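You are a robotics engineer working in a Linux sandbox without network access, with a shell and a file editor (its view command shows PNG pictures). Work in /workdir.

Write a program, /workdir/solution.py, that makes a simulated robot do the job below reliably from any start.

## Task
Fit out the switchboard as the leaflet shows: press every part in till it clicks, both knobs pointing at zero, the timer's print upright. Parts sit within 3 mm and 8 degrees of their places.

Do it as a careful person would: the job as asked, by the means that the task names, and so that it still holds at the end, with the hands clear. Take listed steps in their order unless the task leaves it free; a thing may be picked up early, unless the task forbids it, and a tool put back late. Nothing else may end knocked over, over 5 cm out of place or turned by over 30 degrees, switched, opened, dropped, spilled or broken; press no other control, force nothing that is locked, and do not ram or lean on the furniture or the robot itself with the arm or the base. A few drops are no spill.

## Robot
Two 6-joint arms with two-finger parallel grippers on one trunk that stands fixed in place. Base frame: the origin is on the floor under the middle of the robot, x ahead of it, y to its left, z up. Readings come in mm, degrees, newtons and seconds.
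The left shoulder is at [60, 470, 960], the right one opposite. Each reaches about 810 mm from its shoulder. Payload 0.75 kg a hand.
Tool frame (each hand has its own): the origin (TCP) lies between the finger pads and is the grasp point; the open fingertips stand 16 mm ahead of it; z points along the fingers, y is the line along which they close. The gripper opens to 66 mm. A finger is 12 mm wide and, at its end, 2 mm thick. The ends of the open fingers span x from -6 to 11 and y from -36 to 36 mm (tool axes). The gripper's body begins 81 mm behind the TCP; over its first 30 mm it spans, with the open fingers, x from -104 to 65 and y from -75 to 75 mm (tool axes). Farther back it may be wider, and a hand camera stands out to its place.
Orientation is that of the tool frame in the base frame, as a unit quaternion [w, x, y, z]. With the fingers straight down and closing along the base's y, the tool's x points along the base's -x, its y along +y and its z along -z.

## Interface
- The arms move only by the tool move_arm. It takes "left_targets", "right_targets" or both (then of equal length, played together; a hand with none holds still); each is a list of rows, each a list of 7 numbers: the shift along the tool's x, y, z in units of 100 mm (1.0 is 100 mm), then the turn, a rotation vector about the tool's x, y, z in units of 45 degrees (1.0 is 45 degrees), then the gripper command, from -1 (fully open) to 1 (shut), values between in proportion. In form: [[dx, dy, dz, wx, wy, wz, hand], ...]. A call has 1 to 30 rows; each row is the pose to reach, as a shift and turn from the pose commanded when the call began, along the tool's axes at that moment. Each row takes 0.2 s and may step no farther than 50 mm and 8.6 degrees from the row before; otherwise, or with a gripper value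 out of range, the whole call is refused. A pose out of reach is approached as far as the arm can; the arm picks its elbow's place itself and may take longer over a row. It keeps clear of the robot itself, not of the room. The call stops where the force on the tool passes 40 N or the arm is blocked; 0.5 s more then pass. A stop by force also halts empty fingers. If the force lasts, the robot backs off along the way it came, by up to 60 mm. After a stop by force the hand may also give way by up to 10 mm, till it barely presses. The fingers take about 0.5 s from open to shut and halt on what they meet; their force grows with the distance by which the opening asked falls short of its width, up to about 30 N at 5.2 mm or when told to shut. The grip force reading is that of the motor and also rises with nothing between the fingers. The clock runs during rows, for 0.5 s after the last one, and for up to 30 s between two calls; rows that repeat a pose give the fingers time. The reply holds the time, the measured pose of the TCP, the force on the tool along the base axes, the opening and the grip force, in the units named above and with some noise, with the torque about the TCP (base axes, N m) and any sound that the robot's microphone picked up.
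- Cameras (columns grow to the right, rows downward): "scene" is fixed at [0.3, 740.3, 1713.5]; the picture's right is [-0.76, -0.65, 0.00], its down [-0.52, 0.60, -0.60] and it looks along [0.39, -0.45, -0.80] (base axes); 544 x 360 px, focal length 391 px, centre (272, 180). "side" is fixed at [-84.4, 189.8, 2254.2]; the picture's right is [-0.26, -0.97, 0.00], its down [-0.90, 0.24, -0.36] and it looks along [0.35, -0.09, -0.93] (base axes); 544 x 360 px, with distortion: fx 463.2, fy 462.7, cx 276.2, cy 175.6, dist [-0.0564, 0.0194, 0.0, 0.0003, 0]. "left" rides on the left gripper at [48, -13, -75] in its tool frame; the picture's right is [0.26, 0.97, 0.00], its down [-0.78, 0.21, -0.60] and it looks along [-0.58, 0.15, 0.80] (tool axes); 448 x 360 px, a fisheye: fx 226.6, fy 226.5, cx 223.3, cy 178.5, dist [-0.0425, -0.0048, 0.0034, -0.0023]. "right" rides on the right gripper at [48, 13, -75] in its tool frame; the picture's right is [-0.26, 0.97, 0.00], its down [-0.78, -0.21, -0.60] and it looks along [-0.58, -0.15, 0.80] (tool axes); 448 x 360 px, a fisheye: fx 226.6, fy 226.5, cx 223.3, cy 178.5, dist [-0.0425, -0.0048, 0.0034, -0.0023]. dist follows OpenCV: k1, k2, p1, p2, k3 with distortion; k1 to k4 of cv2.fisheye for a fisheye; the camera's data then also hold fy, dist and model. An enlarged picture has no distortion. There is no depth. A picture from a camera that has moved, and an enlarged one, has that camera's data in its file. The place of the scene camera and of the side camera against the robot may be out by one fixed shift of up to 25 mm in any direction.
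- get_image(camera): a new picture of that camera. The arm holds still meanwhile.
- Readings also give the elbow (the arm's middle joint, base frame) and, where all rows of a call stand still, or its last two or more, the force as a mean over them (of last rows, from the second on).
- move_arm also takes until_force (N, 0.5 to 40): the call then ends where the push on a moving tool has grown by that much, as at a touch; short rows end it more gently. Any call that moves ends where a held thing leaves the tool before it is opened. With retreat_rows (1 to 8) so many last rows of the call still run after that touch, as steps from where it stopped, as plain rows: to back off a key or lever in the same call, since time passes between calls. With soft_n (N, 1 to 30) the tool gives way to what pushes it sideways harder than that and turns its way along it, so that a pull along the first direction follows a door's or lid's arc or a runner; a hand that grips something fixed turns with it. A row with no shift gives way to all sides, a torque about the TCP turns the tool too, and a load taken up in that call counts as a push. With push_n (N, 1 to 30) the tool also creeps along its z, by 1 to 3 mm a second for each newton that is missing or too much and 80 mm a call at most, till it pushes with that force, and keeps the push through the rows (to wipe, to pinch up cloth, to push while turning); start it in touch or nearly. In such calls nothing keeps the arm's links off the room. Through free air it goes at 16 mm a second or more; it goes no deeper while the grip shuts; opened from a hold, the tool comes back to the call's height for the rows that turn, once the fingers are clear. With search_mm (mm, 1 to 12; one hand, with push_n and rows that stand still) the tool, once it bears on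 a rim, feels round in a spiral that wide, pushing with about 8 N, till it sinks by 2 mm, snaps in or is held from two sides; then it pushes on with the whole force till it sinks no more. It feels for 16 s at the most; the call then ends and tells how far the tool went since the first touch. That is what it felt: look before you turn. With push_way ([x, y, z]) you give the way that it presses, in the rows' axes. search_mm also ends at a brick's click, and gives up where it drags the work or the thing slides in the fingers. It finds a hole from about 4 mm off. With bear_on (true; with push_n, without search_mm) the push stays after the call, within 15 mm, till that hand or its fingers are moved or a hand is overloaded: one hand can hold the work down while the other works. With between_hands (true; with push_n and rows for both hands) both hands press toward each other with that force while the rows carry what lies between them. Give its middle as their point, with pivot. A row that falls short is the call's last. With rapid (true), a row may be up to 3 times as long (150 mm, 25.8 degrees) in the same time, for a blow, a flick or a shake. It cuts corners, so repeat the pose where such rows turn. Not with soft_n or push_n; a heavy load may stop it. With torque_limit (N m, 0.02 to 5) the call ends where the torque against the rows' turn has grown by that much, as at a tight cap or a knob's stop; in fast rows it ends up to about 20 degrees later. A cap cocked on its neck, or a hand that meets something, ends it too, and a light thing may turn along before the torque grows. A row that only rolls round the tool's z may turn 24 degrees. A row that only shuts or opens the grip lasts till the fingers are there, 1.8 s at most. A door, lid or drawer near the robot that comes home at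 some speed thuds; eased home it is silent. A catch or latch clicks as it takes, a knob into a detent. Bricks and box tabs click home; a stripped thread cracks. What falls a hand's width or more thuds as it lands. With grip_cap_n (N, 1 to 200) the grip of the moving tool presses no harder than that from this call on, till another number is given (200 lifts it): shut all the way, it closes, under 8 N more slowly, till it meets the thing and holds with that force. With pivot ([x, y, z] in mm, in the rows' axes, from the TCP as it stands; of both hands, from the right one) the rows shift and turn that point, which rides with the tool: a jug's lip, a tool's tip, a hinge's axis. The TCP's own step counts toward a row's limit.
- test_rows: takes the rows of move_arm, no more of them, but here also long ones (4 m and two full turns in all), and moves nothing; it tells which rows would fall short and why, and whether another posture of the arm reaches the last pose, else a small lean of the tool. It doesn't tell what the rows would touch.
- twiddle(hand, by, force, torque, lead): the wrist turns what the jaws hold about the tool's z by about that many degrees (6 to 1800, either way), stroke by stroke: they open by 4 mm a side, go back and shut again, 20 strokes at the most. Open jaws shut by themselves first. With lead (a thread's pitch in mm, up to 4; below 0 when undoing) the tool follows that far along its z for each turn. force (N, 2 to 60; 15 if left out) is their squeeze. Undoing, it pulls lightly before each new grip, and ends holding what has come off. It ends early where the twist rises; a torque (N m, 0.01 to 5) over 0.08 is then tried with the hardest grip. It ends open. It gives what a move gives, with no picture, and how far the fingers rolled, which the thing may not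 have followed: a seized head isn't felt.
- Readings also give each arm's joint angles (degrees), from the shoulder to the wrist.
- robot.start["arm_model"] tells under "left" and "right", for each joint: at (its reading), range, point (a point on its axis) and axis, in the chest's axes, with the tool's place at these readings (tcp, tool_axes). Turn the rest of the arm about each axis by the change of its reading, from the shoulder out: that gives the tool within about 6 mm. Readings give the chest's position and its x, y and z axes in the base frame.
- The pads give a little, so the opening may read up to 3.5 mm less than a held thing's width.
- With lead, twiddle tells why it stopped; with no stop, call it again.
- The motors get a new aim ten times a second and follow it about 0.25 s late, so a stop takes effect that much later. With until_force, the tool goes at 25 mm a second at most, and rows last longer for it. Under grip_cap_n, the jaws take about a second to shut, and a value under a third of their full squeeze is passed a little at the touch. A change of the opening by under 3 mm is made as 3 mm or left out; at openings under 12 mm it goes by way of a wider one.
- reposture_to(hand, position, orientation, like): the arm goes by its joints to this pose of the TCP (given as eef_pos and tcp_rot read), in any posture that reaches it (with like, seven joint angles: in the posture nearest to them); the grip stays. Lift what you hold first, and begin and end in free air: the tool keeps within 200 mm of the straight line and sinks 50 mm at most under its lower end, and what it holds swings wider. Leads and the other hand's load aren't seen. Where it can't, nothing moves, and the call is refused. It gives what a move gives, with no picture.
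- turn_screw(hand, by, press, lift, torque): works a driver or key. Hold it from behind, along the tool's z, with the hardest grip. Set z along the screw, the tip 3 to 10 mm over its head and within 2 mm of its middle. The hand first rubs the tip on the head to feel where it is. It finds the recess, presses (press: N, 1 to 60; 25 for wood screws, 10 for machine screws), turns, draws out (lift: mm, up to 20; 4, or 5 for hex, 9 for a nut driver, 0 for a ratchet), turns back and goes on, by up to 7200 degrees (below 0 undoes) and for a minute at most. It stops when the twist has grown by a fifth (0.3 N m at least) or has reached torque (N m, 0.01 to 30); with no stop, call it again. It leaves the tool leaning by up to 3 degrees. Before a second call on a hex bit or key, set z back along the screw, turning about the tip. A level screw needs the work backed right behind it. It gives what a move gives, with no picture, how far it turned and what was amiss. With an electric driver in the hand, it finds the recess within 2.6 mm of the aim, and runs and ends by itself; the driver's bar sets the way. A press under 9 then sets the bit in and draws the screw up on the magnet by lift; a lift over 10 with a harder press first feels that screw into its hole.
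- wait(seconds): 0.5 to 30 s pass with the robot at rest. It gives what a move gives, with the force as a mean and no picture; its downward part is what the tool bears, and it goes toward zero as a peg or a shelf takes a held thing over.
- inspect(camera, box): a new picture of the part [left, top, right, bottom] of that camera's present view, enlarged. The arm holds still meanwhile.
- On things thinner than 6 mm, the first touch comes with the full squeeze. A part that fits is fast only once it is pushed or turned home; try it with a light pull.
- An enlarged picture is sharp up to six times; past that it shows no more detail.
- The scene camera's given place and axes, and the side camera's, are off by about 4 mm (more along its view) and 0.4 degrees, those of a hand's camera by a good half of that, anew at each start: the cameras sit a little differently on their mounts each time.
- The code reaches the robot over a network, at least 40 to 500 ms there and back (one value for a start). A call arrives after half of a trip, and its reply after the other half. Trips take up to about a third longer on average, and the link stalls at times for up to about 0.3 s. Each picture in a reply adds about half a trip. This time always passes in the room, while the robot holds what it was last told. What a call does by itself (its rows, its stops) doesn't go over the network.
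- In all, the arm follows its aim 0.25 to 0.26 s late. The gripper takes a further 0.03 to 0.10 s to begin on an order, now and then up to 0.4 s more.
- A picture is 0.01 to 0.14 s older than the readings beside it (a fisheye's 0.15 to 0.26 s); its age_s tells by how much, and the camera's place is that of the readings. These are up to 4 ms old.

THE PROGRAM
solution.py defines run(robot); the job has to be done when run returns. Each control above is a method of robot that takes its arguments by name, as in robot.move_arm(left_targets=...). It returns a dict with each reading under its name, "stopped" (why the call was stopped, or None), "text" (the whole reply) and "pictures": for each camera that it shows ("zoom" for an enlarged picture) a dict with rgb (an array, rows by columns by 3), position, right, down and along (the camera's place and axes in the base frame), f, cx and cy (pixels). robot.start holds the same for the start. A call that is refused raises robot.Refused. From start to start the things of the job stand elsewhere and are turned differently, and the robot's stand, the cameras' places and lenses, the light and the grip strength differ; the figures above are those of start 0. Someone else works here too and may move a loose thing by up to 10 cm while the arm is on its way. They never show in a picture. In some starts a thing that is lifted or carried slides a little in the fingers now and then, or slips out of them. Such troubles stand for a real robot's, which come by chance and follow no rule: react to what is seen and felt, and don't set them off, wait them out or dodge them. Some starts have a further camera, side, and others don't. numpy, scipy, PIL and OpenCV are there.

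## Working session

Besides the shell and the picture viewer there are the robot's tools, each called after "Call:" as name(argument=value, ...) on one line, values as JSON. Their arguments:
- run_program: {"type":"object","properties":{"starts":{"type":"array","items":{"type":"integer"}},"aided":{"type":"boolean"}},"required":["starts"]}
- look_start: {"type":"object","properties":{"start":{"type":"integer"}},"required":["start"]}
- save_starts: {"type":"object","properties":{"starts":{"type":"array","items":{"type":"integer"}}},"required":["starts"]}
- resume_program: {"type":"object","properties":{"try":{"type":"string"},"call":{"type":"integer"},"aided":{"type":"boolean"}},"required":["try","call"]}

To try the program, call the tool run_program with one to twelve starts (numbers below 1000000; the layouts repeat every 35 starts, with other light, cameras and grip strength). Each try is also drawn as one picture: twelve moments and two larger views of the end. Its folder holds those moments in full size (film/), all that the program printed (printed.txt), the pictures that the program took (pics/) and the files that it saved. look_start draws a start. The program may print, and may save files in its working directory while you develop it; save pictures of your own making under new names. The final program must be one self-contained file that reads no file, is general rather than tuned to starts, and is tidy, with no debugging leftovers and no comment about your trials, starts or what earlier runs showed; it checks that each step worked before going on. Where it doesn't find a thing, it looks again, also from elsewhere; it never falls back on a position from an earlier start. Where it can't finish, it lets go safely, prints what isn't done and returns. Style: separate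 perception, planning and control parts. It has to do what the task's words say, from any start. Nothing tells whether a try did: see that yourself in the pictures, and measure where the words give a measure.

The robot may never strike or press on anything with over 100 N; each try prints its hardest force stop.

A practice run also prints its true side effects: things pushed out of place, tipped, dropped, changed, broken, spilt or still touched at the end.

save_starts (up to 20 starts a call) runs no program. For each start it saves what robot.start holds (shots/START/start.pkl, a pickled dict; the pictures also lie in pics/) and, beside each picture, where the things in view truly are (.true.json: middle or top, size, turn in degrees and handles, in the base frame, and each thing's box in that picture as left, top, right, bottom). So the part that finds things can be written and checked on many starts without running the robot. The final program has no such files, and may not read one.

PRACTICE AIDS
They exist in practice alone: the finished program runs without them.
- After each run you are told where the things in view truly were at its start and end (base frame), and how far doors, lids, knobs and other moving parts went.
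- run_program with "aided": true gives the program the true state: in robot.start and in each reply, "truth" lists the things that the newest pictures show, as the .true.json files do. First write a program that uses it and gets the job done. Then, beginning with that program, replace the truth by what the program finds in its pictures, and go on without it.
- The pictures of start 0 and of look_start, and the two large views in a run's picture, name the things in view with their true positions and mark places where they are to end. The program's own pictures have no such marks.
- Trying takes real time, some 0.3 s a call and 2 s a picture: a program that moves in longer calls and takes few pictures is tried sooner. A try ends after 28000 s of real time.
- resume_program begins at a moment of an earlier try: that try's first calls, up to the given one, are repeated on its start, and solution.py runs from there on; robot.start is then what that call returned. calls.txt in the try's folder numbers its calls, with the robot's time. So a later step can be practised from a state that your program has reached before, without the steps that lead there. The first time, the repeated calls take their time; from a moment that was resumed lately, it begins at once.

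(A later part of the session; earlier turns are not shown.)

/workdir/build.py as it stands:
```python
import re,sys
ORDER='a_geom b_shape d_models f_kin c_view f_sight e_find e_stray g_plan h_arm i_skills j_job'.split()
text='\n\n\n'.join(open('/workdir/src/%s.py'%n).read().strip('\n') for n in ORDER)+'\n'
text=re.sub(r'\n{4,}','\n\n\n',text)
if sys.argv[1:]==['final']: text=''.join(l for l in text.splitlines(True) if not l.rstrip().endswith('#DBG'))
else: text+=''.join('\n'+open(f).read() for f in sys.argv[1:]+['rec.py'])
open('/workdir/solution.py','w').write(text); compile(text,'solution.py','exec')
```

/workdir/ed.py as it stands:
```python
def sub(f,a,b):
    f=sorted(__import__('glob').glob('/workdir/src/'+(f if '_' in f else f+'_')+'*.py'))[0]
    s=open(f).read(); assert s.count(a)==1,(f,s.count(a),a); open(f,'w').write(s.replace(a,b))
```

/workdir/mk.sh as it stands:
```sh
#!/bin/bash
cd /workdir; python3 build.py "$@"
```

```bash
cd /workdir && sed -n 420,900p solution.py
```

```text
SIDES = ("left", "right")
UPPER_ARM, FOREARM, HAND_LENGTH = (59.55, 300.0), 300.0, 199.7
FULL_OPENING = 66.0
DOWN = turn("y", 180)
# The +y finger of a shut gripper in slices: z, x from, x to, y from, y to
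FINGER = ((16, -2.5, 7.5, 0, 1.5), (-39, -17.5, 22.5, 3, 25), (-56, -24, 33, 4, 27), (-85, -24, 33, 4, 27))
# Rail, wrist, camera housing and hand camera: x, y and z ranges
GRIPPER_BODY = (((-30, 25), (-76, 76), (-115, -81)), ((-38, 38), (-35, 35), (-230, -115)),
                ((-113, -56), (-26, 26), (-148, -98)), ((40, 66), (-26, 26), (-90, -66)))


class Linkage:
    """Kinematics of one arm."""

    def __init__(self, model, chest):
        turning = [i for i, axis in enumerate(model["axis"]) if np.linalg.norm(axis) > 0.5]
        self.turning = turning
        self.limits = np.array(model["range"])[turning]
        self.shoulder = np.array(model["point"][1]) + chest
        self.sense = np.sign(model["axis"][0][2])

    def frames(self, q):
        """The pose of each joint (its axis: z, y, y, z, y, z) and at last that of the tool."""
        s, q = self.sense, np.asarray(q).T
        links = (pose(self.shoulder) @ turn("z", s * q[0]), turn("y", q[1]),
                 shift(UPPER_ARM[0], 0, UPPER_ARM[1]) @ turn("y", q[2]),
                 shift(0, 0, FOREARM) @ turn("z", s * q[3]), turn("y", q[4]), turn("z", s * q[5]),
                 shift(0, 0, HAND_LENGTH))
        return list(itertools.accumulate(links, np.matmul))

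    def forward(self, q):
        return self.frames(q)[-1]

    def jacobian(self, q, point=None):
        """Shift (mm) and turn (degrees) of a point that rides on the tool, per degree of each joint."""
        *joints, tool = self.frames(q)
        axes = np.array([T[:3, 1] if i in (1, 2, 4) else self.sense * T[:3, 2] for i, T in enumerate(joints)])
        levers = (tool[:3, 3] if point is None else point) - np.array([T[:3, 3] for T in joints])
        return np.r_[np.radians(np.cross(axes, levers)).T, axes.T]

    def solve(self, tool):
        """The joint angles for one pose or many, elbow up and wrist bent forward; NaN where it is too far."""
        wrist = tool[..., :3, 3] - HAND_LENGTH * tool[..., :3, 2] - self.shoulder
        upper, crank = np.hypot(*UPPER_ARM), np.arctan2(*UPPER_ARM)
        cos = ((wrist ** 2).sum(-1) - upper ** 2 - FOREARM ** 2) / (2 * upper * FOREARM)
        bend = np.arccos(np.where(abs(cos) < 1, cos, np.nan))
        waist = np.arctan2(wrist[..., 1], wrist[..., 0])
        shoulder = (np.arctan2(np.hypot(wrist[..., 0], wrist[..., 1]), wrist[..., 2]) - crank
                    - np.arctan2(FOREARM * np.sin(bend), upper + FOREARM * cos))
        pitch = shoulder + bend + crank
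        along = np.stack([np.cos(waist) * np.sin(pitch), np.sin(waist) * np.sin(pitch), np.cos(pitch)], -1)
        across = np.stack([-np.sin(waist), np.cos(waist), 0 * waist], -1)
        M = np.stack([np.cross(across, along), across, along], -2) @ tool[..., :3, :3]
        return np.degrees(np.stack([self.sense * waist, shoulder, bend + crank,
                                    self.sense * np.arctan2(M[..., 1, 2], M[..., 0, 2]),
                                    np.arccos(np.clip(M[..., 2, 2], -1, 1)),
                                    self.sense * np.arctan2(M[..., 2, 1], -M[..., 2, 0])], -1))

    def sharpen(self, q, tool):
        """Coarsely read joint angles, brought in line with the finer reading of the tool's pose."""
        for _ in range(2):
            now = self.forward(q)
            miss = np.r_[tool[:3, 3] - now[:3, 3], pose_step(tool @ inverse(now))[3:]]
            J = self.jacobian(q)
            q = q + np.linalg.solve(J.T @ J + 0.02 * np.eye(6), J.T @ miss)
        return q


def finger_corners(opening, side):
    return np.array([(x, side * (opening / 2 + y), z) for z, *span in FINGER
                     for x in span[:2] for y in span[2:]])


def finger_cover(mount, opening, grow=2.0):
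    """A test for the points (camera's axes) that the gripper hides from its own camera."""
    hulls = [ConvexHull(finger_corners(opening, side)).equations for side in (-1, 1)]
    eye = mount[:3, 3]

    def covered(points):
        points = apply(mount, points)
        hidden = points[:, 2] < -70
        for planes in hulls:
            closing = (points - eye) @ planes[:, :3].T
            at = -(planes[:, :3] @ eye + planes[:, 3] - grow) / np.where(abs(closing) < 1e-9, 1e-9, closing)
            near, far = np.where(closing < 0, at, -1).max(1), np.where(closing > 0, at, 9).min(1)
            hidden |= (near < far) & (near < 1) & (far > 0)
        return hidden

    return covered


# ======================================================================================
# Perception: pictures, and shapes laid on their edges.  A sight is a view, its camera's
# pose, and a test for the points (camera's axes) that something hides.
# ======================================================================================

class View:
    """One picture with its lens and its camera's pose."""

    def __init__(self, picture):
        self.rgb = np.asarray(picture["rgb"])
        self.model, self.dist = picture.get("model"), picture.get("dist")
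        self.focal = np.array([picture["f"], picture.get("fy", picture["f"])], float)
        self.centre = np.array([picture["cx"], picture["cy"]], float) - 0.5
        axes = np.array([picture["right"], picture["down"], picture["along"]], float).T
        self.pose = pose(picture["position"], Rotation.from_matrix(axes).as_matrix())
        self.tone = cv2.GaussianBlur(self.rgb.astype(np.float32) / 255, (0, 0), 0.7)

    def pixels(self, points):
        """Pixels of points that are given in the camera's axes."""
        if self.model == "fisheye":
            r = np.maximum(np.hypot(points[:, 0], points[:, 1]), 1e-9)
            angle = np.minimum(np.arctan2(r, points[:, 2]), 1.4)
            bent = angle * (1 + sum(k * angle ** (2 * i + 2) for i, k in enumerate(self.dist)))
            flat = points[:, :2] * (bent / r)[:, None]
        else:
            flat = points[:, :2] / np.maximum(points[:, 2:], 1e-3)
            if self.dist is not None:
                k1, k2, p1, p2, k3 = self.dist
                x, y = flat.T
                r2 = np.minimum(x * x + y * y, 2.0)
                flat = flat * (1 + r2 * (k1 + r2 * (k2 + r2 * k3)))[:, None] + np.c_[
                    2 * p1 * x * y + p2 * (r2 + 2 * x * x), p1 * (r2 + 2 * y * y) + 2 * p2 * x * y]
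        return flat * self.focal + self.centre

    def shows(self, points, border=3):
        """Which points (camera's axes) fall inside the picture."""
        uv = self.pixels(points)
        size = np.array(self.rgb.shape[1::-1])
        inside = ((uv > border) & (uv < size - 1 - border)).all(1) & (points[:, 2] > 10)
        if self.model == "fisheye":
            inside &= np.linalg.norm(uv - self.centre, axis=1) < 0.495 * size[0] - border
        return inside

    def sample(self, image, uv):
        uv = uv.astype(np.float32)
        return cv2.remap(image, uv[..., 0], uv[..., 1], cv2.INTER_LINEAR, borderMode=cv2.BORDER_REPLICATE)


class EdgeMatch:
    """The edges of a picture that lie near a shape's outline, for one guess of its pose."""

    def __init__(self, view, shape, seen_at, reach, covered=None):
        eye = inverse(seen_at)[:3, 3]
        points, tangents, outward, kind, seen = shape.outline(eye)
        self.index = np.flatnonzero(seen & view.shows(apply(seen_at, points)))
        self.index = self.index[~shape.hides(eye, points[self.index], grow=-0.15)]
        if covered is not None and len(self.index):
            self.index = self.index[~covered(apply(seen_at, points[self.index]))]
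        points, tangents, outward, kind = (a[self.index] for a in (points, tangents, outward, kind))
        self.points, self.kind, self.view, self.seen_at = points, kind, view, seen_at
        self.count = len(points)
        if not self.count:
            return
        self.uv = self._pixels(points)
        along = unit(self._pixels(points + 0.1 * tangents) - self.uv)
        self.normal = along[:, ::-1] * [1, -1]
        outward = self._pixels(points + 0.1 * outward) - self.uv
        self.normal *= np.where((outward * self.normal).sum(1) < 0, -1, 1)[:, None]
        self._find_edges(along, int(np.ceil(reach)) + 1)
        self.slope = np.stack([((self._pixels(apply(step_pose(0.01 * e), points)) - self.uv)
                                * self.normal).sum(1) / 0.01 for e in np.eye(6)], 1)

    def _pixels(self, points):
        return self.view.pixels(apply(self.seen_at, points))

    def _find_edges(self, along, reach):
        steps = np.arange(-reach - 0.5, reach + 1)
        line = self.uv[:, None] + steps[None, :, None] * self.normal[:, None]
        profile = sum(self.view.sample(self.view.tone, line + s * along[:, None]) for s in (-1.5, 0, 1.5)) / 3
        change = np.diff(profile, axis=1) / np.sqrt(4 * profile.mean((1, 2), keepdims=True) + 0.1)
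        grey = change.mean(2)
        hue = np.linalg.norm(change - grey[..., None], axis=2)
        response = np.where(self.kind[:, None] == 2, np.maximum(grey, 0), np.hypot(grey, 1.5 * hue))
        before, middle, after = response[:, :-2], response[:, 1:-1], response[:, 2:]
        peak = (middle > before) & (middle >= after)
        strength = np.where(peak, middle ** 2 / (middle ** 2 + 0.015 ** 2), 0)
        offset = np.arange(1 - reach, reach) + np.clip(
            0.5 * (before - after) / np.minimum(before - 2 * middle + after, -1e-9), -0.5, 0.5)
        best = np.argsort(-np.where(peak, middle, 0), axis=1)[:, :4]
        self.offset = np.take_along_axis(offset, best, 1)
        self.strength = np.take_along_axis(strength, best, 1)

    def pull(self, step, sigma):
        """Each point's offset to its edge and its weight, once the shape has moved by step."""
        miss = self.offset - (self.slope @ step)[:, None]
        weight = self.strength * np.exp(-0.5 * (miss / sigma) ** 2)
        total = weight.sum(1)
        offset = (weight * self.offset).sum(1) / np.maximum(total, 1e-12)
        return offset, total / (total + 0.15) * np.where(self.kind == 1, 0.4, 1.0)

    def support(self, sigma=1.0):
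        """The share of the outline that lies on an edge."""
        if not self.count:
            return 0.0
        near = (self.strength * np.exp(-0.5 * (self.offset / sigma) ** 2)).max(1)
        return np.average(near, weights=np.where(self.kind == 1, 0.3, 1.0))


def fit_shape(sights, shape, guess, slack, reaches=(10, 5, 3, 2)):
    """Lay a shape's outline on the edges in some pictures.

    sights: (view, camera's pose, covered) each; slack: how far the guess may be off, along and about
    the shape's own axes.  Gives the pose, the share of outline found and the pose's spread.
    """
    T, prior = guess, np.diag(1 / np.asarray(slack, float) ** 2)
    normal = prior
    for reach in reaches:
        matches = [EdgeMatch(view, shape, inverse(camera) @ T, reach, covered)
                   for view, camera, covered in sights]
        matches = [m for m in matches if m.count]
        moved, step = pose_step(inverse(guess) @ T), np.zeros(6)
        for sigma in np.geomspace(reach / 2, max(reach / 5, 0.7), 6):
            normal, rhs = prior.copy(), -prior @ moved
            for m in matches:
                offset, weight = m.pull(step, sigma)
                weighted = m.slope.T * weight / (2 * sigma) ** 2
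                normal += weighted @ m.slope
                rhs += weighted @ offset
            step = np.linalg.solve(normal, rhs)
        T = T @ step_pose(step)
    matches = [EdgeMatch(view, shape, inverse(camera) @ T, 3, covered) for view, camera, covered in sights]
    count = sum(m.count for m in matches)
    support = sum(m.support() * m.count for m in matches) / count if count > 12 else 0.0
    return T, support, np.linalg.inv(normal)


# ======================================================================================
# Perception: the robot's own errors, from how it sees the board.
# ======================================================================================

class Calibration:
    """The board's place, the robot's height, joint offsets and hand-camera mounts, from all sightings of the board."""

    ARM_SLACK = np.array([1, 0.6, 0.6, 4, 3, 4, 2.5, 2.5, 4, 0.3, 0.3, 0.3])
    NOISE = np.diag([0.35, 0.35, 0.35, 0.13, 0.13, 0.1]) ** 2

    def __init__(self, linkages, mounts):
        self.linkages, self.given_mounts = linkages, mounts
        self.slack = np.r_[200, 200, 15, 30, self.ARM_SLACK, self.ARM_SLACK]
        self.prior = np.r_[480.0, np.zeros(27)]
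        self.values = self.prior.copy()
        self.sightings = []

    def _arm(self, side, values=None):
        at = 4 + 12 * SIDES.index(side)
        return (self.values if values is None else values)[at:at + 12]

    def board(self, values=None):
        values = self.values if values is None else values
        return shift(*values[:2], TABLE_HEIGHT + BOARD_SIZE[2]) @ turn("z", values[3])

    def tool(self, side, q, values=None):
        """The tool's true pose at some readings of the joints."""
        values = self.values if values is None else values
        return shift(0, 0, values[2]) @ self.linkages[side].forward(q + self._arm(side, values)[:6])

    def joints(self, side, tool):
        return self.linkages[side].solve(shift(0, 0, -self.values[2]) @ tool) - self._arm(side)[:6]

    def mount(self, side, values=None):
        return self.given_mounts[side] @ step_pose(self._arm(side, values)[6:])

    def _miss(self, values, side, q, seen_at, whiten):
        expected = inverse(self.tool(side, q, values) @ self.mount(side, values)) @ self.board(values)
        return whiten @ pose_step(inverse(seen_at) @ expected)

    def agreeing(self, side):
        """How many of an arm's sightings are well explained."""
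        return sum(np.linalg.norm(self._miss(self.values, *seen)) < 8 for seen in self.sightings if seen[0] == side)

    def add(self, side, q, seen_at, spread):
        """Take in the board's pose as a hand's camera saw it, with that pose's covariance."""
        eye = inverse(seen_at)[:3, 3]
        about_eye = np.eye(6)
        about_eye[:3, 3:] = np.radians(np.cross(eye, np.eye(3))).T
        whiten = np.linalg.inv(np.linalg.cholesky(spread + about_eye @ self.NOISE @ about_eye.T))
        self.sightings.append((side, q, seen_at, whiten))
        for _ in range(3):
            normal = np.diag(1 / self.slack ** 2)
            rhs = normal @ (self.prior - self.values)
            for sighting in self.sightings:
                miss = self._miss(self.values, *sighting)
                J = np.zeros((6, len(self.values)))
                first = 4 + 12 * SIDES.index(sighting[0])
                for i in (*range(4), *range(first, first + 12)):
                    J[:, i] = (self._miss(self.values + 0.01 * np.eye(28)[i], *sighting) - miss) / 0.01
                weight = 1 / (1 + miss @ miss / 30) if sighting is not self.sightings[-1] or _ else 1.0
                normal += weight * J.T @ J
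                rhs -= weight * J.T @ miss
            self.values = self.values + np.linalg.solve(normal, rhs)


# ======================================================================================
# Perception: the board, the leaflet and the parts.
# ======================================================================================

def plan_view(view, camera, frame, half, scale, covered=None):
    """The picture laid on the xy plane of a frame (rows along x, columns along y), and where it is valid."""
    x, y = np.meshgrid(*(np.arange(-h, h + 1e-6, scale) for h in half), indexing="ij")
    points = apply(inverse(camera) @ frame, np.c_[x.ravel(), y.ravel(), 0 * x.ravel()])
    valid = view.shows(points)
    if covered is not None:
        valid[valid] = ~covered(points[valid])
    return view.sample(view.tone, view.pixels(points).reshape(*x.shape, 2)), valid.reshape(x.shape)


def board_pattern(scale):
    """How light the board and the table round it look from above."""
    x, y = np.meshgrid(*(np.arange(-h, h + 1e-6, scale) for h in (130, 190)), indexing="ij")
    pattern = np.full(x.shape, 0.4, np.float32)
    pattern[(abs(x) < BOARD_SIZE[0] / 2 + 3) & (abs(y) < BOARD_SIZE[1] / 2 + 3)] = 0.2
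    pattern[(abs(x) < BOARD_SIZE[0] / 2 - 6) & (abs(y) < BOARD_SIZE[1] / 2 - 6)] = 0.8
    for middle, length, width, _, _ in SOCKETS[3:]:
        pattern[(abs(x - SOCKET_ROW) < length / 2) & (abs(y - middle) < width / 2)] = -0.4
    pattern[np.hypot(x - RING[0], y - RING[1]) < 21] = -0.4
    return cv2.GaussianBlur(pattern, (0, 0), 1.0)


def search_board(sight):
    """The board's fit, with no guess of its pose; the camera may lean by some degrees more than it is said to."""
    view, camera, covered = sight
    scale, half, leans = 5.0, (350, 450), (-4, 0, 4)
    pattern, found = board_pattern(scale), []
    for about_x, about_y, yaw in itertools.product(leans, leans, range(-30, 31, 6)):
        eye = pose(camera[:3, 3])
        frame = (eye @ turn("x", about_x) @ turn("y", about_y) @ inverse(eye)
                 @ shift(480, 0, TABLE_HEIGHT + BOARD_SIZE[2]) @ turn("z", yaw))
        colour, valid = plan_view(view, camera, frame, half, scale, covered)
        valid = valid.astype(np.float32)
        light = colour.mean(2) * valid

        def total(image, weight):
            return cv2.matchTemplate(image, weight, cv2.TM_CCORR)

        ones = np.ones_like(pattern)
        count = np.maximum(total(valid, ones), 1)
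        a, b = total(light, ones), total(valid, pattern)
        spread = (total(light ** 2, ones) - a * a / count) * (total(valid, pattern ** 2) - b * b / count)
        score = (total(light, pattern) - a * b / count) / np.sqrt(np.maximum(spread, 1.0))
        score *= np.minimum(count / pattern.size / 0.7, 1)
        _, best, _, (column, row) = cv2.minMaxLoc(score)
        at = (np.array([row, column]) + (np.array(pattern.shape) - 1) / 2) * scale - half
        found.append((best, frame @ shift(*at, 0)))
    found.sort(key=lambda f: -f[0])
    fits = [fit_shape([sight], BOARD, guess, (20, 20, 20, 4.5, 4.5, 6), (10, 7, 5, 3, 2)) for _, guess in found[:5]]
    return max(fits, key=lambda fit: fit[1])


class Tints:
    """A picture laid on a plane, in colours that are relative to the bare table's.

    tint has three channels, all logarithms: red over green, blue over green, and lightness.
    valid marks the points that have nothing but the table, or what lies on it, behind them.
    """

    def __init__(self, sight, bench, frame, half, scale):
        view, camera, covered = sight
        self.frame, self.half, self.scale, self.eye = frame, np.array(half), scale, camera[:3, 3]
        colour, self.valid = plan_view(view, camera, frame, half, scale, covered)
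        ground = self.behind(np.argwhere(self.valid), TABLE_HEIGHT + 8)
        x, y, _ = apply(inverse(bench.board), ground).T
        on_table = (x > TABLE[0][0] - 8) & (x < TABLE[0][1]) & (y > TABLE[1][0] - 8) & (y < TABLE[1][1] + 8)
        self.valid[self.valid] = on_table & ~bench.hides(self.eye, ground, grow=5)
        log = np.log(colour + 0.12 * colour.mean(2, keepdims=True) + 0.01)
        tint = np.dstack([log[..., 0] - log[..., 1], log[..., 2] - log[..., 1], log.mean(2)])
        greenish = self.valid & (tint[..., 0] + tint[..., 1] < -0.28)
        bare = np.median(tint[greenish], axis=0) if greenish.any() else np.zeros(3)
        weight = (greenish & (np.linalg.norm((tint - bare)[..., :2], axis=2) < 0.12)).astype(np.float32)

        def spread(image):
            return cv2.blur(cv2.blur(image, (int(70 / scale),) * 2), (int(70 / scale),) * 2)

        self.tint = tint - (spread(tint * weight[..., None]) + 0.01 * bare) / (spread(weight)[..., None] + 0.01)

    def behind(self, cells, height):
        """The points at some height that show in these cells (row, column)."""
        ray = apply(self.frame, np.c_[cells * self.scale - self.half, np.zeros(len(cells))]) - self.eye
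        return self.eye + ray * ((height - self.eye[2]) / np.minimum(ray[:, 2:], -1e-3))

    def cells(self, points):
        eye, points = apply(inverse(self.frame), self.eye), apply(inverse(self.frame), points)
        return ((eye + (points - eye) * eye[2] / (eye[2] - points[:, 2:]))[:, :2] + self.half) / self.scale

    def unlike(self, tint):
        """How far each point is from a colour, in light or in shade."""
        hue, strength = np.array(tint[:2]), np.linalg.norm(tint[:2])
        fade = np.clip(self.tint[..., :2] @ hue / max(strength ** 2, 1e-6), 0.75, 1.25)
        off = np.linalg.norm(self.tint[..., :2] - fade[..., None] * hue, axis=2) / (0.055 + 0.1 * strength)
        darker = tint[2] - self.tint[..., 2]
        return np.hypot(off, np.maximum(darker / 0.4, -darker / 0.2))

    def shows(self, kind):
        """From 0 to 1: whether each point has the colour of that kind of part and not the table's."""
        own = self.unlike(kind.tint)
        return np.clip(3.5 - own, 0, 1) * np.clip(0.5 + self.unlike((0, 0, 0)) - own, 0, 1) * self.valid


def whole_table(sight, bench):
    return Tints(sight, bench, bench.board @ shift(110, 0, 10 - BOARD_SIZE[2]), (320, 470), 2.5)


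def find_leaflet(sights, bench):
    """The leaflet's pose and the share of its outline that is seen."""
    frame, half = bench.board @ shift(200, 0, -BOARD_SIZE[2]), (130, 450)
    pictures = [Tints(sight, bench, frame, half, 2.5) for sight in sights]
    white = sum(np.clip(p.tint[..., 2] - 0.3, -0.3, 0.3) * p.valid for p in pictures).astype(np.float32)
    x, y = np.meshgrid(np.arange(-50, 51, 2.5), np.arange(-250, 251, 2.5), indexing="ij")
    guesses = []
    for yaw in range(-9, 10, 3):
        behind = x + y * np.tan(np.radians(yaw))
        pattern = np.where((behind > 0) & (abs(y) < LEAFLET_SIZE[0] / 2), 1, -1) * (abs(behind) < 25)
        _, score, _, (column, row) = cv2.minMaxLoc(cv2.matchTemplate(white, pattern.astype(np.float32), cv2.TM_CCORR))
        foot = np.array([row, column]) * 2.5 + (50, 250) - half
        guesses.append((score, frame @ shift(*foot, 0) @ turn("z", yaw) @ turn("y", LEAFLET_LEAN)))
    fits = [fit_shape(sights, LEAFLET, guess, (6, 15, 3, 0.7, 0.5, 2), (10, 7, 4, 3))
            for _, guess in sorted(guesses, key=lambda guess: -guess[0])[:3]]
    return max(fits, key=lambda fit: fit[1])[:2]


def spot_parts(tints, kinds):
    """(strength, kind, point) for each blot of a kind's colour and about its size, the best first."""
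    spots = []
    for kind in kinds:
        size = int(round(kind.girth / tints.scale))
        shows = tints.shows(kind).astype(np.float32)
        wide = (3 * size,) * 2
        around = cv2.blur(shows, wide) / (cv2.blur(tints.valid.astype(np.float32), wide) + 0.01)
        strength = cv2.GaussianBlur(shows, (0, 0), size / 4) - 1.5 * around
        peaks = (strength > 0.25) & (strength == cv2.dilate(strength, np.ones((size + 1, size + 1))))
        spots += [(value, kind, point) for value, point
                  in zip(strength[peaks], tints.behind(np.argwhere(peaks), TABLE_HEIGHT + kind.girth / 2))]
    return sorted(spots, key=lambda spot: -spot[0])


def facing(camera, point):
    """A frame at a point, with its z toward a camera."""
    toward = unit(camera[:3, 3] - point)
    right = unit(np.cross(camera[:3, 1], toward))
    return pose(point, np.array([right, np.cross(toward, right), toward]).T)


class Closeup:
    """The evidence for one kind of part in a picture, round a point."""

    def __init__(self, sight, bench, kind, point):
        self.sight, self.kind, self.point = sight, kind, point
        self.reach = int(kind.radius * 1.25) + 2
        self.tints = tints = Tints(sight, bench, facing(sight[1], point), (self.reach + 25,) * 2, 1.0)
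        self.own = tints.shows(kind)
        self.bare = np.clip(3 - tints.unlike((0, 0, -0.1)), 0, 1) * tints.valid * (1 - self.own)
        self.other = tints.valid - self.own - self.bare
        self.for_body = (self.own - self.bare - 0.3 * self.other).astype(np.float32)
        self.for_trim = (self.other - 0.5 * self.bare - 0.5 * self.own).astype(np.float32)

    def silhouette(self, T, size, corner=0):
        """Masks of the part's coloured body and of its other pieces."""
        image = np.zeros((size, size), np.uint8)
        solids = [(i, apply(T, solid)) for i, solid in enumerate(self.kind.shape.solids)]
        for i, solid in sorted(solids, key=lambda s: -np.linalg.norm(s[1].mean(0) - self.tints.eye)):
            cells = np.round((self.tints.cells(solid) - corner) * 16).astype(np.int32)
            cv2.fillConvexPoly(image, cv2.convexHull(cells[:, ::-1].copy()), 1 if i in self.kind.body else 2, shift=4)
        return (image == 1).astype(np.float32), (image == 2).astype(np.float32)

    def guesses(self, attitudes):
        """Resting poses in these attitudes, each slid to where its silhouette fits best, the best first."""
        found = []
        for attitude in attitudes:
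            T = resting(self.kind, 0, 0, attitude)
            height = apply(T, self.kind.middle)[2]
            start = self.tints.behind(self.tints.half[None], height)[0]
            body, trim = self.silhouette(shift(*start[:2], 0) @ T, 2 * self.reach + 1, 25)
            score = (cv2.matchTemplate(self.for_body, body, cv2.TM_CCORR)
                     + cv2.matchTemplate(self.for_trim, trim, cv2.TM_CCORR))
            _, best, _, (column, row) = cv2.minMaxLoc(score)
            middle = self.tints.behind(np.array([[row, column]]) + self.reach, height)[0]
            found.append((best, shift(*middle[:2], 0) @ T))
        return [T for _, T in sorted(found, key=lambda f: -f[0])]

    def overlap(self, T):
        """How well the silhouette and the colours in the picture agree, from 0 to 1."""
```

```bash
cd /workdir && python3 - <<'E'
from ed import sub
sub('f_sight','''        for _ in range(3):
            normal = np.diag''','''        for sweep in range(3):
            normal = np.diag''')
sub('f_sight','''                weight = 1 / (1 + miss @ miss / 30) if sighting is not self.sightings[-1] or _ else 1.0
''','''                fresh = sweep == 0 and sighting is self.sightings[-1]
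                weight = 1.0 if fresh else 1 / (1 + miss @ miss / 30)       # an outlier counts for less
''')
sub('f_kin','''        turning = [i for i, axis in enumerate(model["axis"]) if np.linalg.norm(axis) > 0.5]
        self.turning = turning
        self.limits = np.array(model["range"])[turning]
''','''        self.turning = [i for i, axis in enumerate(model["axis"]) if np.linalg.norm(axis) > 0.5]
        self.limits = np.array(model["range"])[self.turning]
''')
E
./mk.sh final && python3 -c "import solution" && awk 'length>120' solution.py | wc -l && sed -n '/^def changed_spots/,/^# Planning/p' solution.py | head -110; sed -n '/^class Job/,$p' solution.py | sed -n 95,215p; md5sum solution.py
```

```text
0
def changed_spots(pairs, board):
    """The places over the board's face where it looks most unlike before, the most marked first."""
    half, change, count = np.array(BOARD_SIZE[:2]) / 2, 0.0, 0.3
    for pair in pairs:
        (before, seen), (now, shown) = (plan_view(view, camera, board @ shift(0, 0, 4), half, 2.0, covered)
                                        for view, camera, covered in pair)
        ratio, valid = np.log((now + 0.05) / (before + 0.05)), seen & shown
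        if valid.any():
            change += np.linalg.norm(ratio - np.median(ratio[valid], axis=0), axis=2).clip(0, 0.6) * valid
            count += valid
    change = cv2.GaussianBlur(change / count, (0, 0), 5)
    peaks = (change > 0.2) & (change == cv2.dilate(change, np.ones((15, 15))))
    return [apply(board, np.r_[2 * cell - half, 18]) for cell in np.argwhere(peaks)[np.argsort(-change[peaks])]]


class NewEdges:
    """The edges round a point that are new in a pair of sights, as complex numbers of twice their angle."""

    REACH = 70

    def __init__(self, pair, point):
        self.sight, self.eye = pair[1], pair[1][1][:3, 3]
        frame = facing(pair[1][1], point)
        self.into, self.distance = inverse(frame), np.linalg.norm(self.eye - point)
        (before, seen), (now, shown) = (plan_view(view, camera, frame, (self.REACH,) * 2, 1.0, covered)
                                        for view, camera, covered in pair)
        self.valid = seen & shown
        old, new = (field * (crests & self.valid)[..., None] for field, crests in map(edge_directions, (before, now)))
        self.fine, coarse = (cv2.GaussianBlur(new - old, (0, 0), blur) @ [1, 1j] * 2.5 * blur for blur in (1.0, 2.2))
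        self.windows = np.lib.stride_tricks.sliding_window_view(np.pad(coarse, 36), (73, 73))[..., ::2, ::2]
        self.worth = self.valid[40:-40, 40:-40].mean() ** 2 * frame[2, 2] / self.distance

    def outline(self, shape, T):
        """The cells (rows, columns) of a shape's outline in some pose, and the edges to be expected there."""
        eye = apply(inverse(T), self.eye)
        points, tangents, _, _, seen = shape.outline(eye)
        seen[seen] = ~shape.hides(eye, points[seen], grow=-0.15)
        points, way = apply(self.into @ T, points[seen]), tangents[seen] @ (self.into @ T)[:2, :3].T @ [1, -1j]
        cells = points[:, :2] / (1 - points[:, 2:] / self.distance) + self.REACH
        return np.round(cells).astype(int).clip(0, 2 * self.REACH).T, way ** 2 / (abs(way) + 1e-6)

    def scores(self, shape, T, shifts):
        """How much of a shape's outline lies on new edges, for each of some shifts from a pose."""
        cells, edges = self.outline(shape, T)
        score = np.tensordot(edges.conj(), self.windows[tuple(cells)], 1).real - 0.15 * abs(edges).sum()
        return score[tuple(np.round(self.into[:2, :3] @ shifts.T / 2 + 18).astype(int).clip(0, 36))]

    def agreement(self, shape, T):
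        """How much of a shape's outline lies right on new edges, and how much of it is in sight."""
        cells, edges = self.outline(shape, T)
        return np.array([(edges.conj() @ self.fine[tuple(cells)]).real, abs(edges) @ self.valid[tuple(cells)]])


def locate_stray(pairs, bench, kind, point):
    """The pose of a part that lies anyhow on the board near a point, and how well it fits, from 0 to 1."""
    def unlikely(T):
        """How far the part would float or be sunk in."""
        core, _, _, rounding = kind.shape.ridges
        return abs((bench.distance(apply(T, core)) - rounding[:, 0]).min())

    def placed(attitude):
        T = pose(point) @ attitude @ pose(-kind.middle)
        scores = sum(view.scores(kind.shape, T, shifts) for view in views[:5])
        T = pose(shifts[np.argmax(scores)]) @ T
        return scores.max() / (1 + (unlikely(T) / 10) ** 2), T

    views = sorted((NewEdges(pair, point) for pair in pairs), key=lambda view: -view.worth)[:8]
    shifts = np.array(list(itertools.product(range(-26, 27, 2), range(-26, 27, 2), range(-8, 17, 3))))
    pitches = (0,) if kind.round else (0, -20, 20, -40, 40, 90)
    guesses = [max((placed(turn("z", yaw) @ turn("y", pitch) @ turn("x", roll)) for yaw in range(half, half + 180, 12)),
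                   key=lambda guess: guess[0])
               for half, pitch, roll in itertools.product((0, 180), pitches, np.linspace(0, 180, 9))]
    fits = []
    for _, guess in sorted(guesses, key=lambda guess: -guess[0])[:20]:
        T = fit_shape([view.sight for view in views], kind.shape, guess, (3, 3, 3, 10, 10, 10), (6, 4, 3, 2))[0]
        found, expected = sum(view.agreement(kind.shape, T) for view in views)
        fits.append((T, found / (expected + 50) / (1 + (unlikely(T) / 6) ** 2)))
    return max(fits, key=lambda fit: fit[1])


# ======================================================================================
# Planning: which arm takes a part how, where it is put down on the way, and the paths.
            if moves:
                return min(moves, key=lambda move: move.cost)
        return None

    # ---- Doing them

    def perform(self, move):
        fitter, part, arm = self.fitter, move.part, self.fitter.arms[move.side]
        move.rough |= not part.on_table
        if move.drag:
            fitter.drag(move)
        elif fitter.pick(move):
            fitter.carry(arm, move)
            if not move.stops:
                fitter.plug_in(arm, move)
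                return
            fitter.put_down(arm, move.put)
        else:
            return
        if move.rough or part.doubtful:
            self.recheck(part)

    def recover(self):
        """After a trouble: shun the pose that led to it, free the hand, and look again at the loose parts nearby."""
        fitter, arm = self.fitter, self.fitter.busy
        if arm is None:
            return
        if fitter.goal:
            self.planner.shunned.append(fitter.goal)
        held, where = arm.load, arm.tool[:3, 3]
        fitter.free_hand()
        fitter.goal = None
        for kind, seat in self.open_seats():
            goal = self.bench.board @ seat
            if held and held.kind is kind and np.linalg.norm((held.at - goal)[:3, 3] * (1, 1, 0.6)) < 10:
                held.seat, held.at = seat, goal
        for part in self.loose():
            if part is held or np.linalg.norm((part.middle - where)[:2]) < 130:
                self.recheck(part)

    def attempt(self, step, *arguments):
        """Take a step, and recover if it goes wrong.  Tells whether there may be more for that step to do."""
        try:
            return bool(step(*arguments))
        except SETBACKS as setback:
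            print(f"Recovering from: {setback}")
        for _ in range(3):
            with contextlib.suppress(*SETBACKS):
                self.recover()
                break
        return True

    def persist(self, tries, step, *arguments):
        """Repeat a step till it has nothing more to do (True), or the tries are used up (False)."""
        return not all(self.attempt(step, *arguments) for _ in range(tries))

    # ---- The steps

    def get_bearings(self):
        """Find the board, calibrate both arms on it, and look for the parts."""
        fitter = self.fitter
        fitter.rest()
        for arm in fitter.arms.values():
            if arm.astray:
                arm.reset(arm.rest)
        fitter.find_board()
        for arm in sorted(fitter.arms.values(), key=lambda arm: arm is not fitter.busy):
            fitter.calibrate(arm)
        self.search()

    def clear_ahead(self):
        """Bring a part into the open that the fitted ones would put out of reach.  Tells whether it did."""
        fitted = [solid for kind, seat in SEATS for solid in Part(kind, self.bench.board @ seat).solids()]
        terrain = Terrain(self.bench.fixtures() + fitted)
        if self.missing() != self.unfound:
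            self.search()
        move = self.next_move([part for part in self.loose() if np.isinf(self.planner.take_costs(part, terrain)).all()])
        if move:
            self.perform(move)
        return move is not None

    def advance(self, kind, seat):
        """Make one move toward having a seat filled.  Tells whether there was one to make."""
        plugged = [part for part in self.bench.parts if part.seat is seat]
        if plugged and plugged[0].home:
            return False
        if plugged and not plugged[0].doubtful:
            self.fitter.press_home(plugged[0])
            return True
        if self.missing() != self.unfound or kind in self.unfound:
            self.search()
        move = (self.next_move([part for part in self.loose() if not part.on_table])
                or self.next_move(plugged or [part for part in self.loose() if part.kind is kind], seat))
        if move:
            self.perform(move)
        return move is not None

    def do(self):
        if self.persist(2, self.get_bearings):
            self.persist(14, self.clear_ahead)
            for _ in range(2):
                for kind, seat in self.open_seats():
                    self.persist(12, self.advance, kind, seat)
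        self.persist(3, self.fitter.rest)


def run(robot):
    job = Job(robot)
    job.do()
    for kind, _ in job.open_seats():
        print(f"Not done: a {kind.name} isn't fitted")
499e4d5fee2ff2aedc7e0e447892688c  solution.py
```

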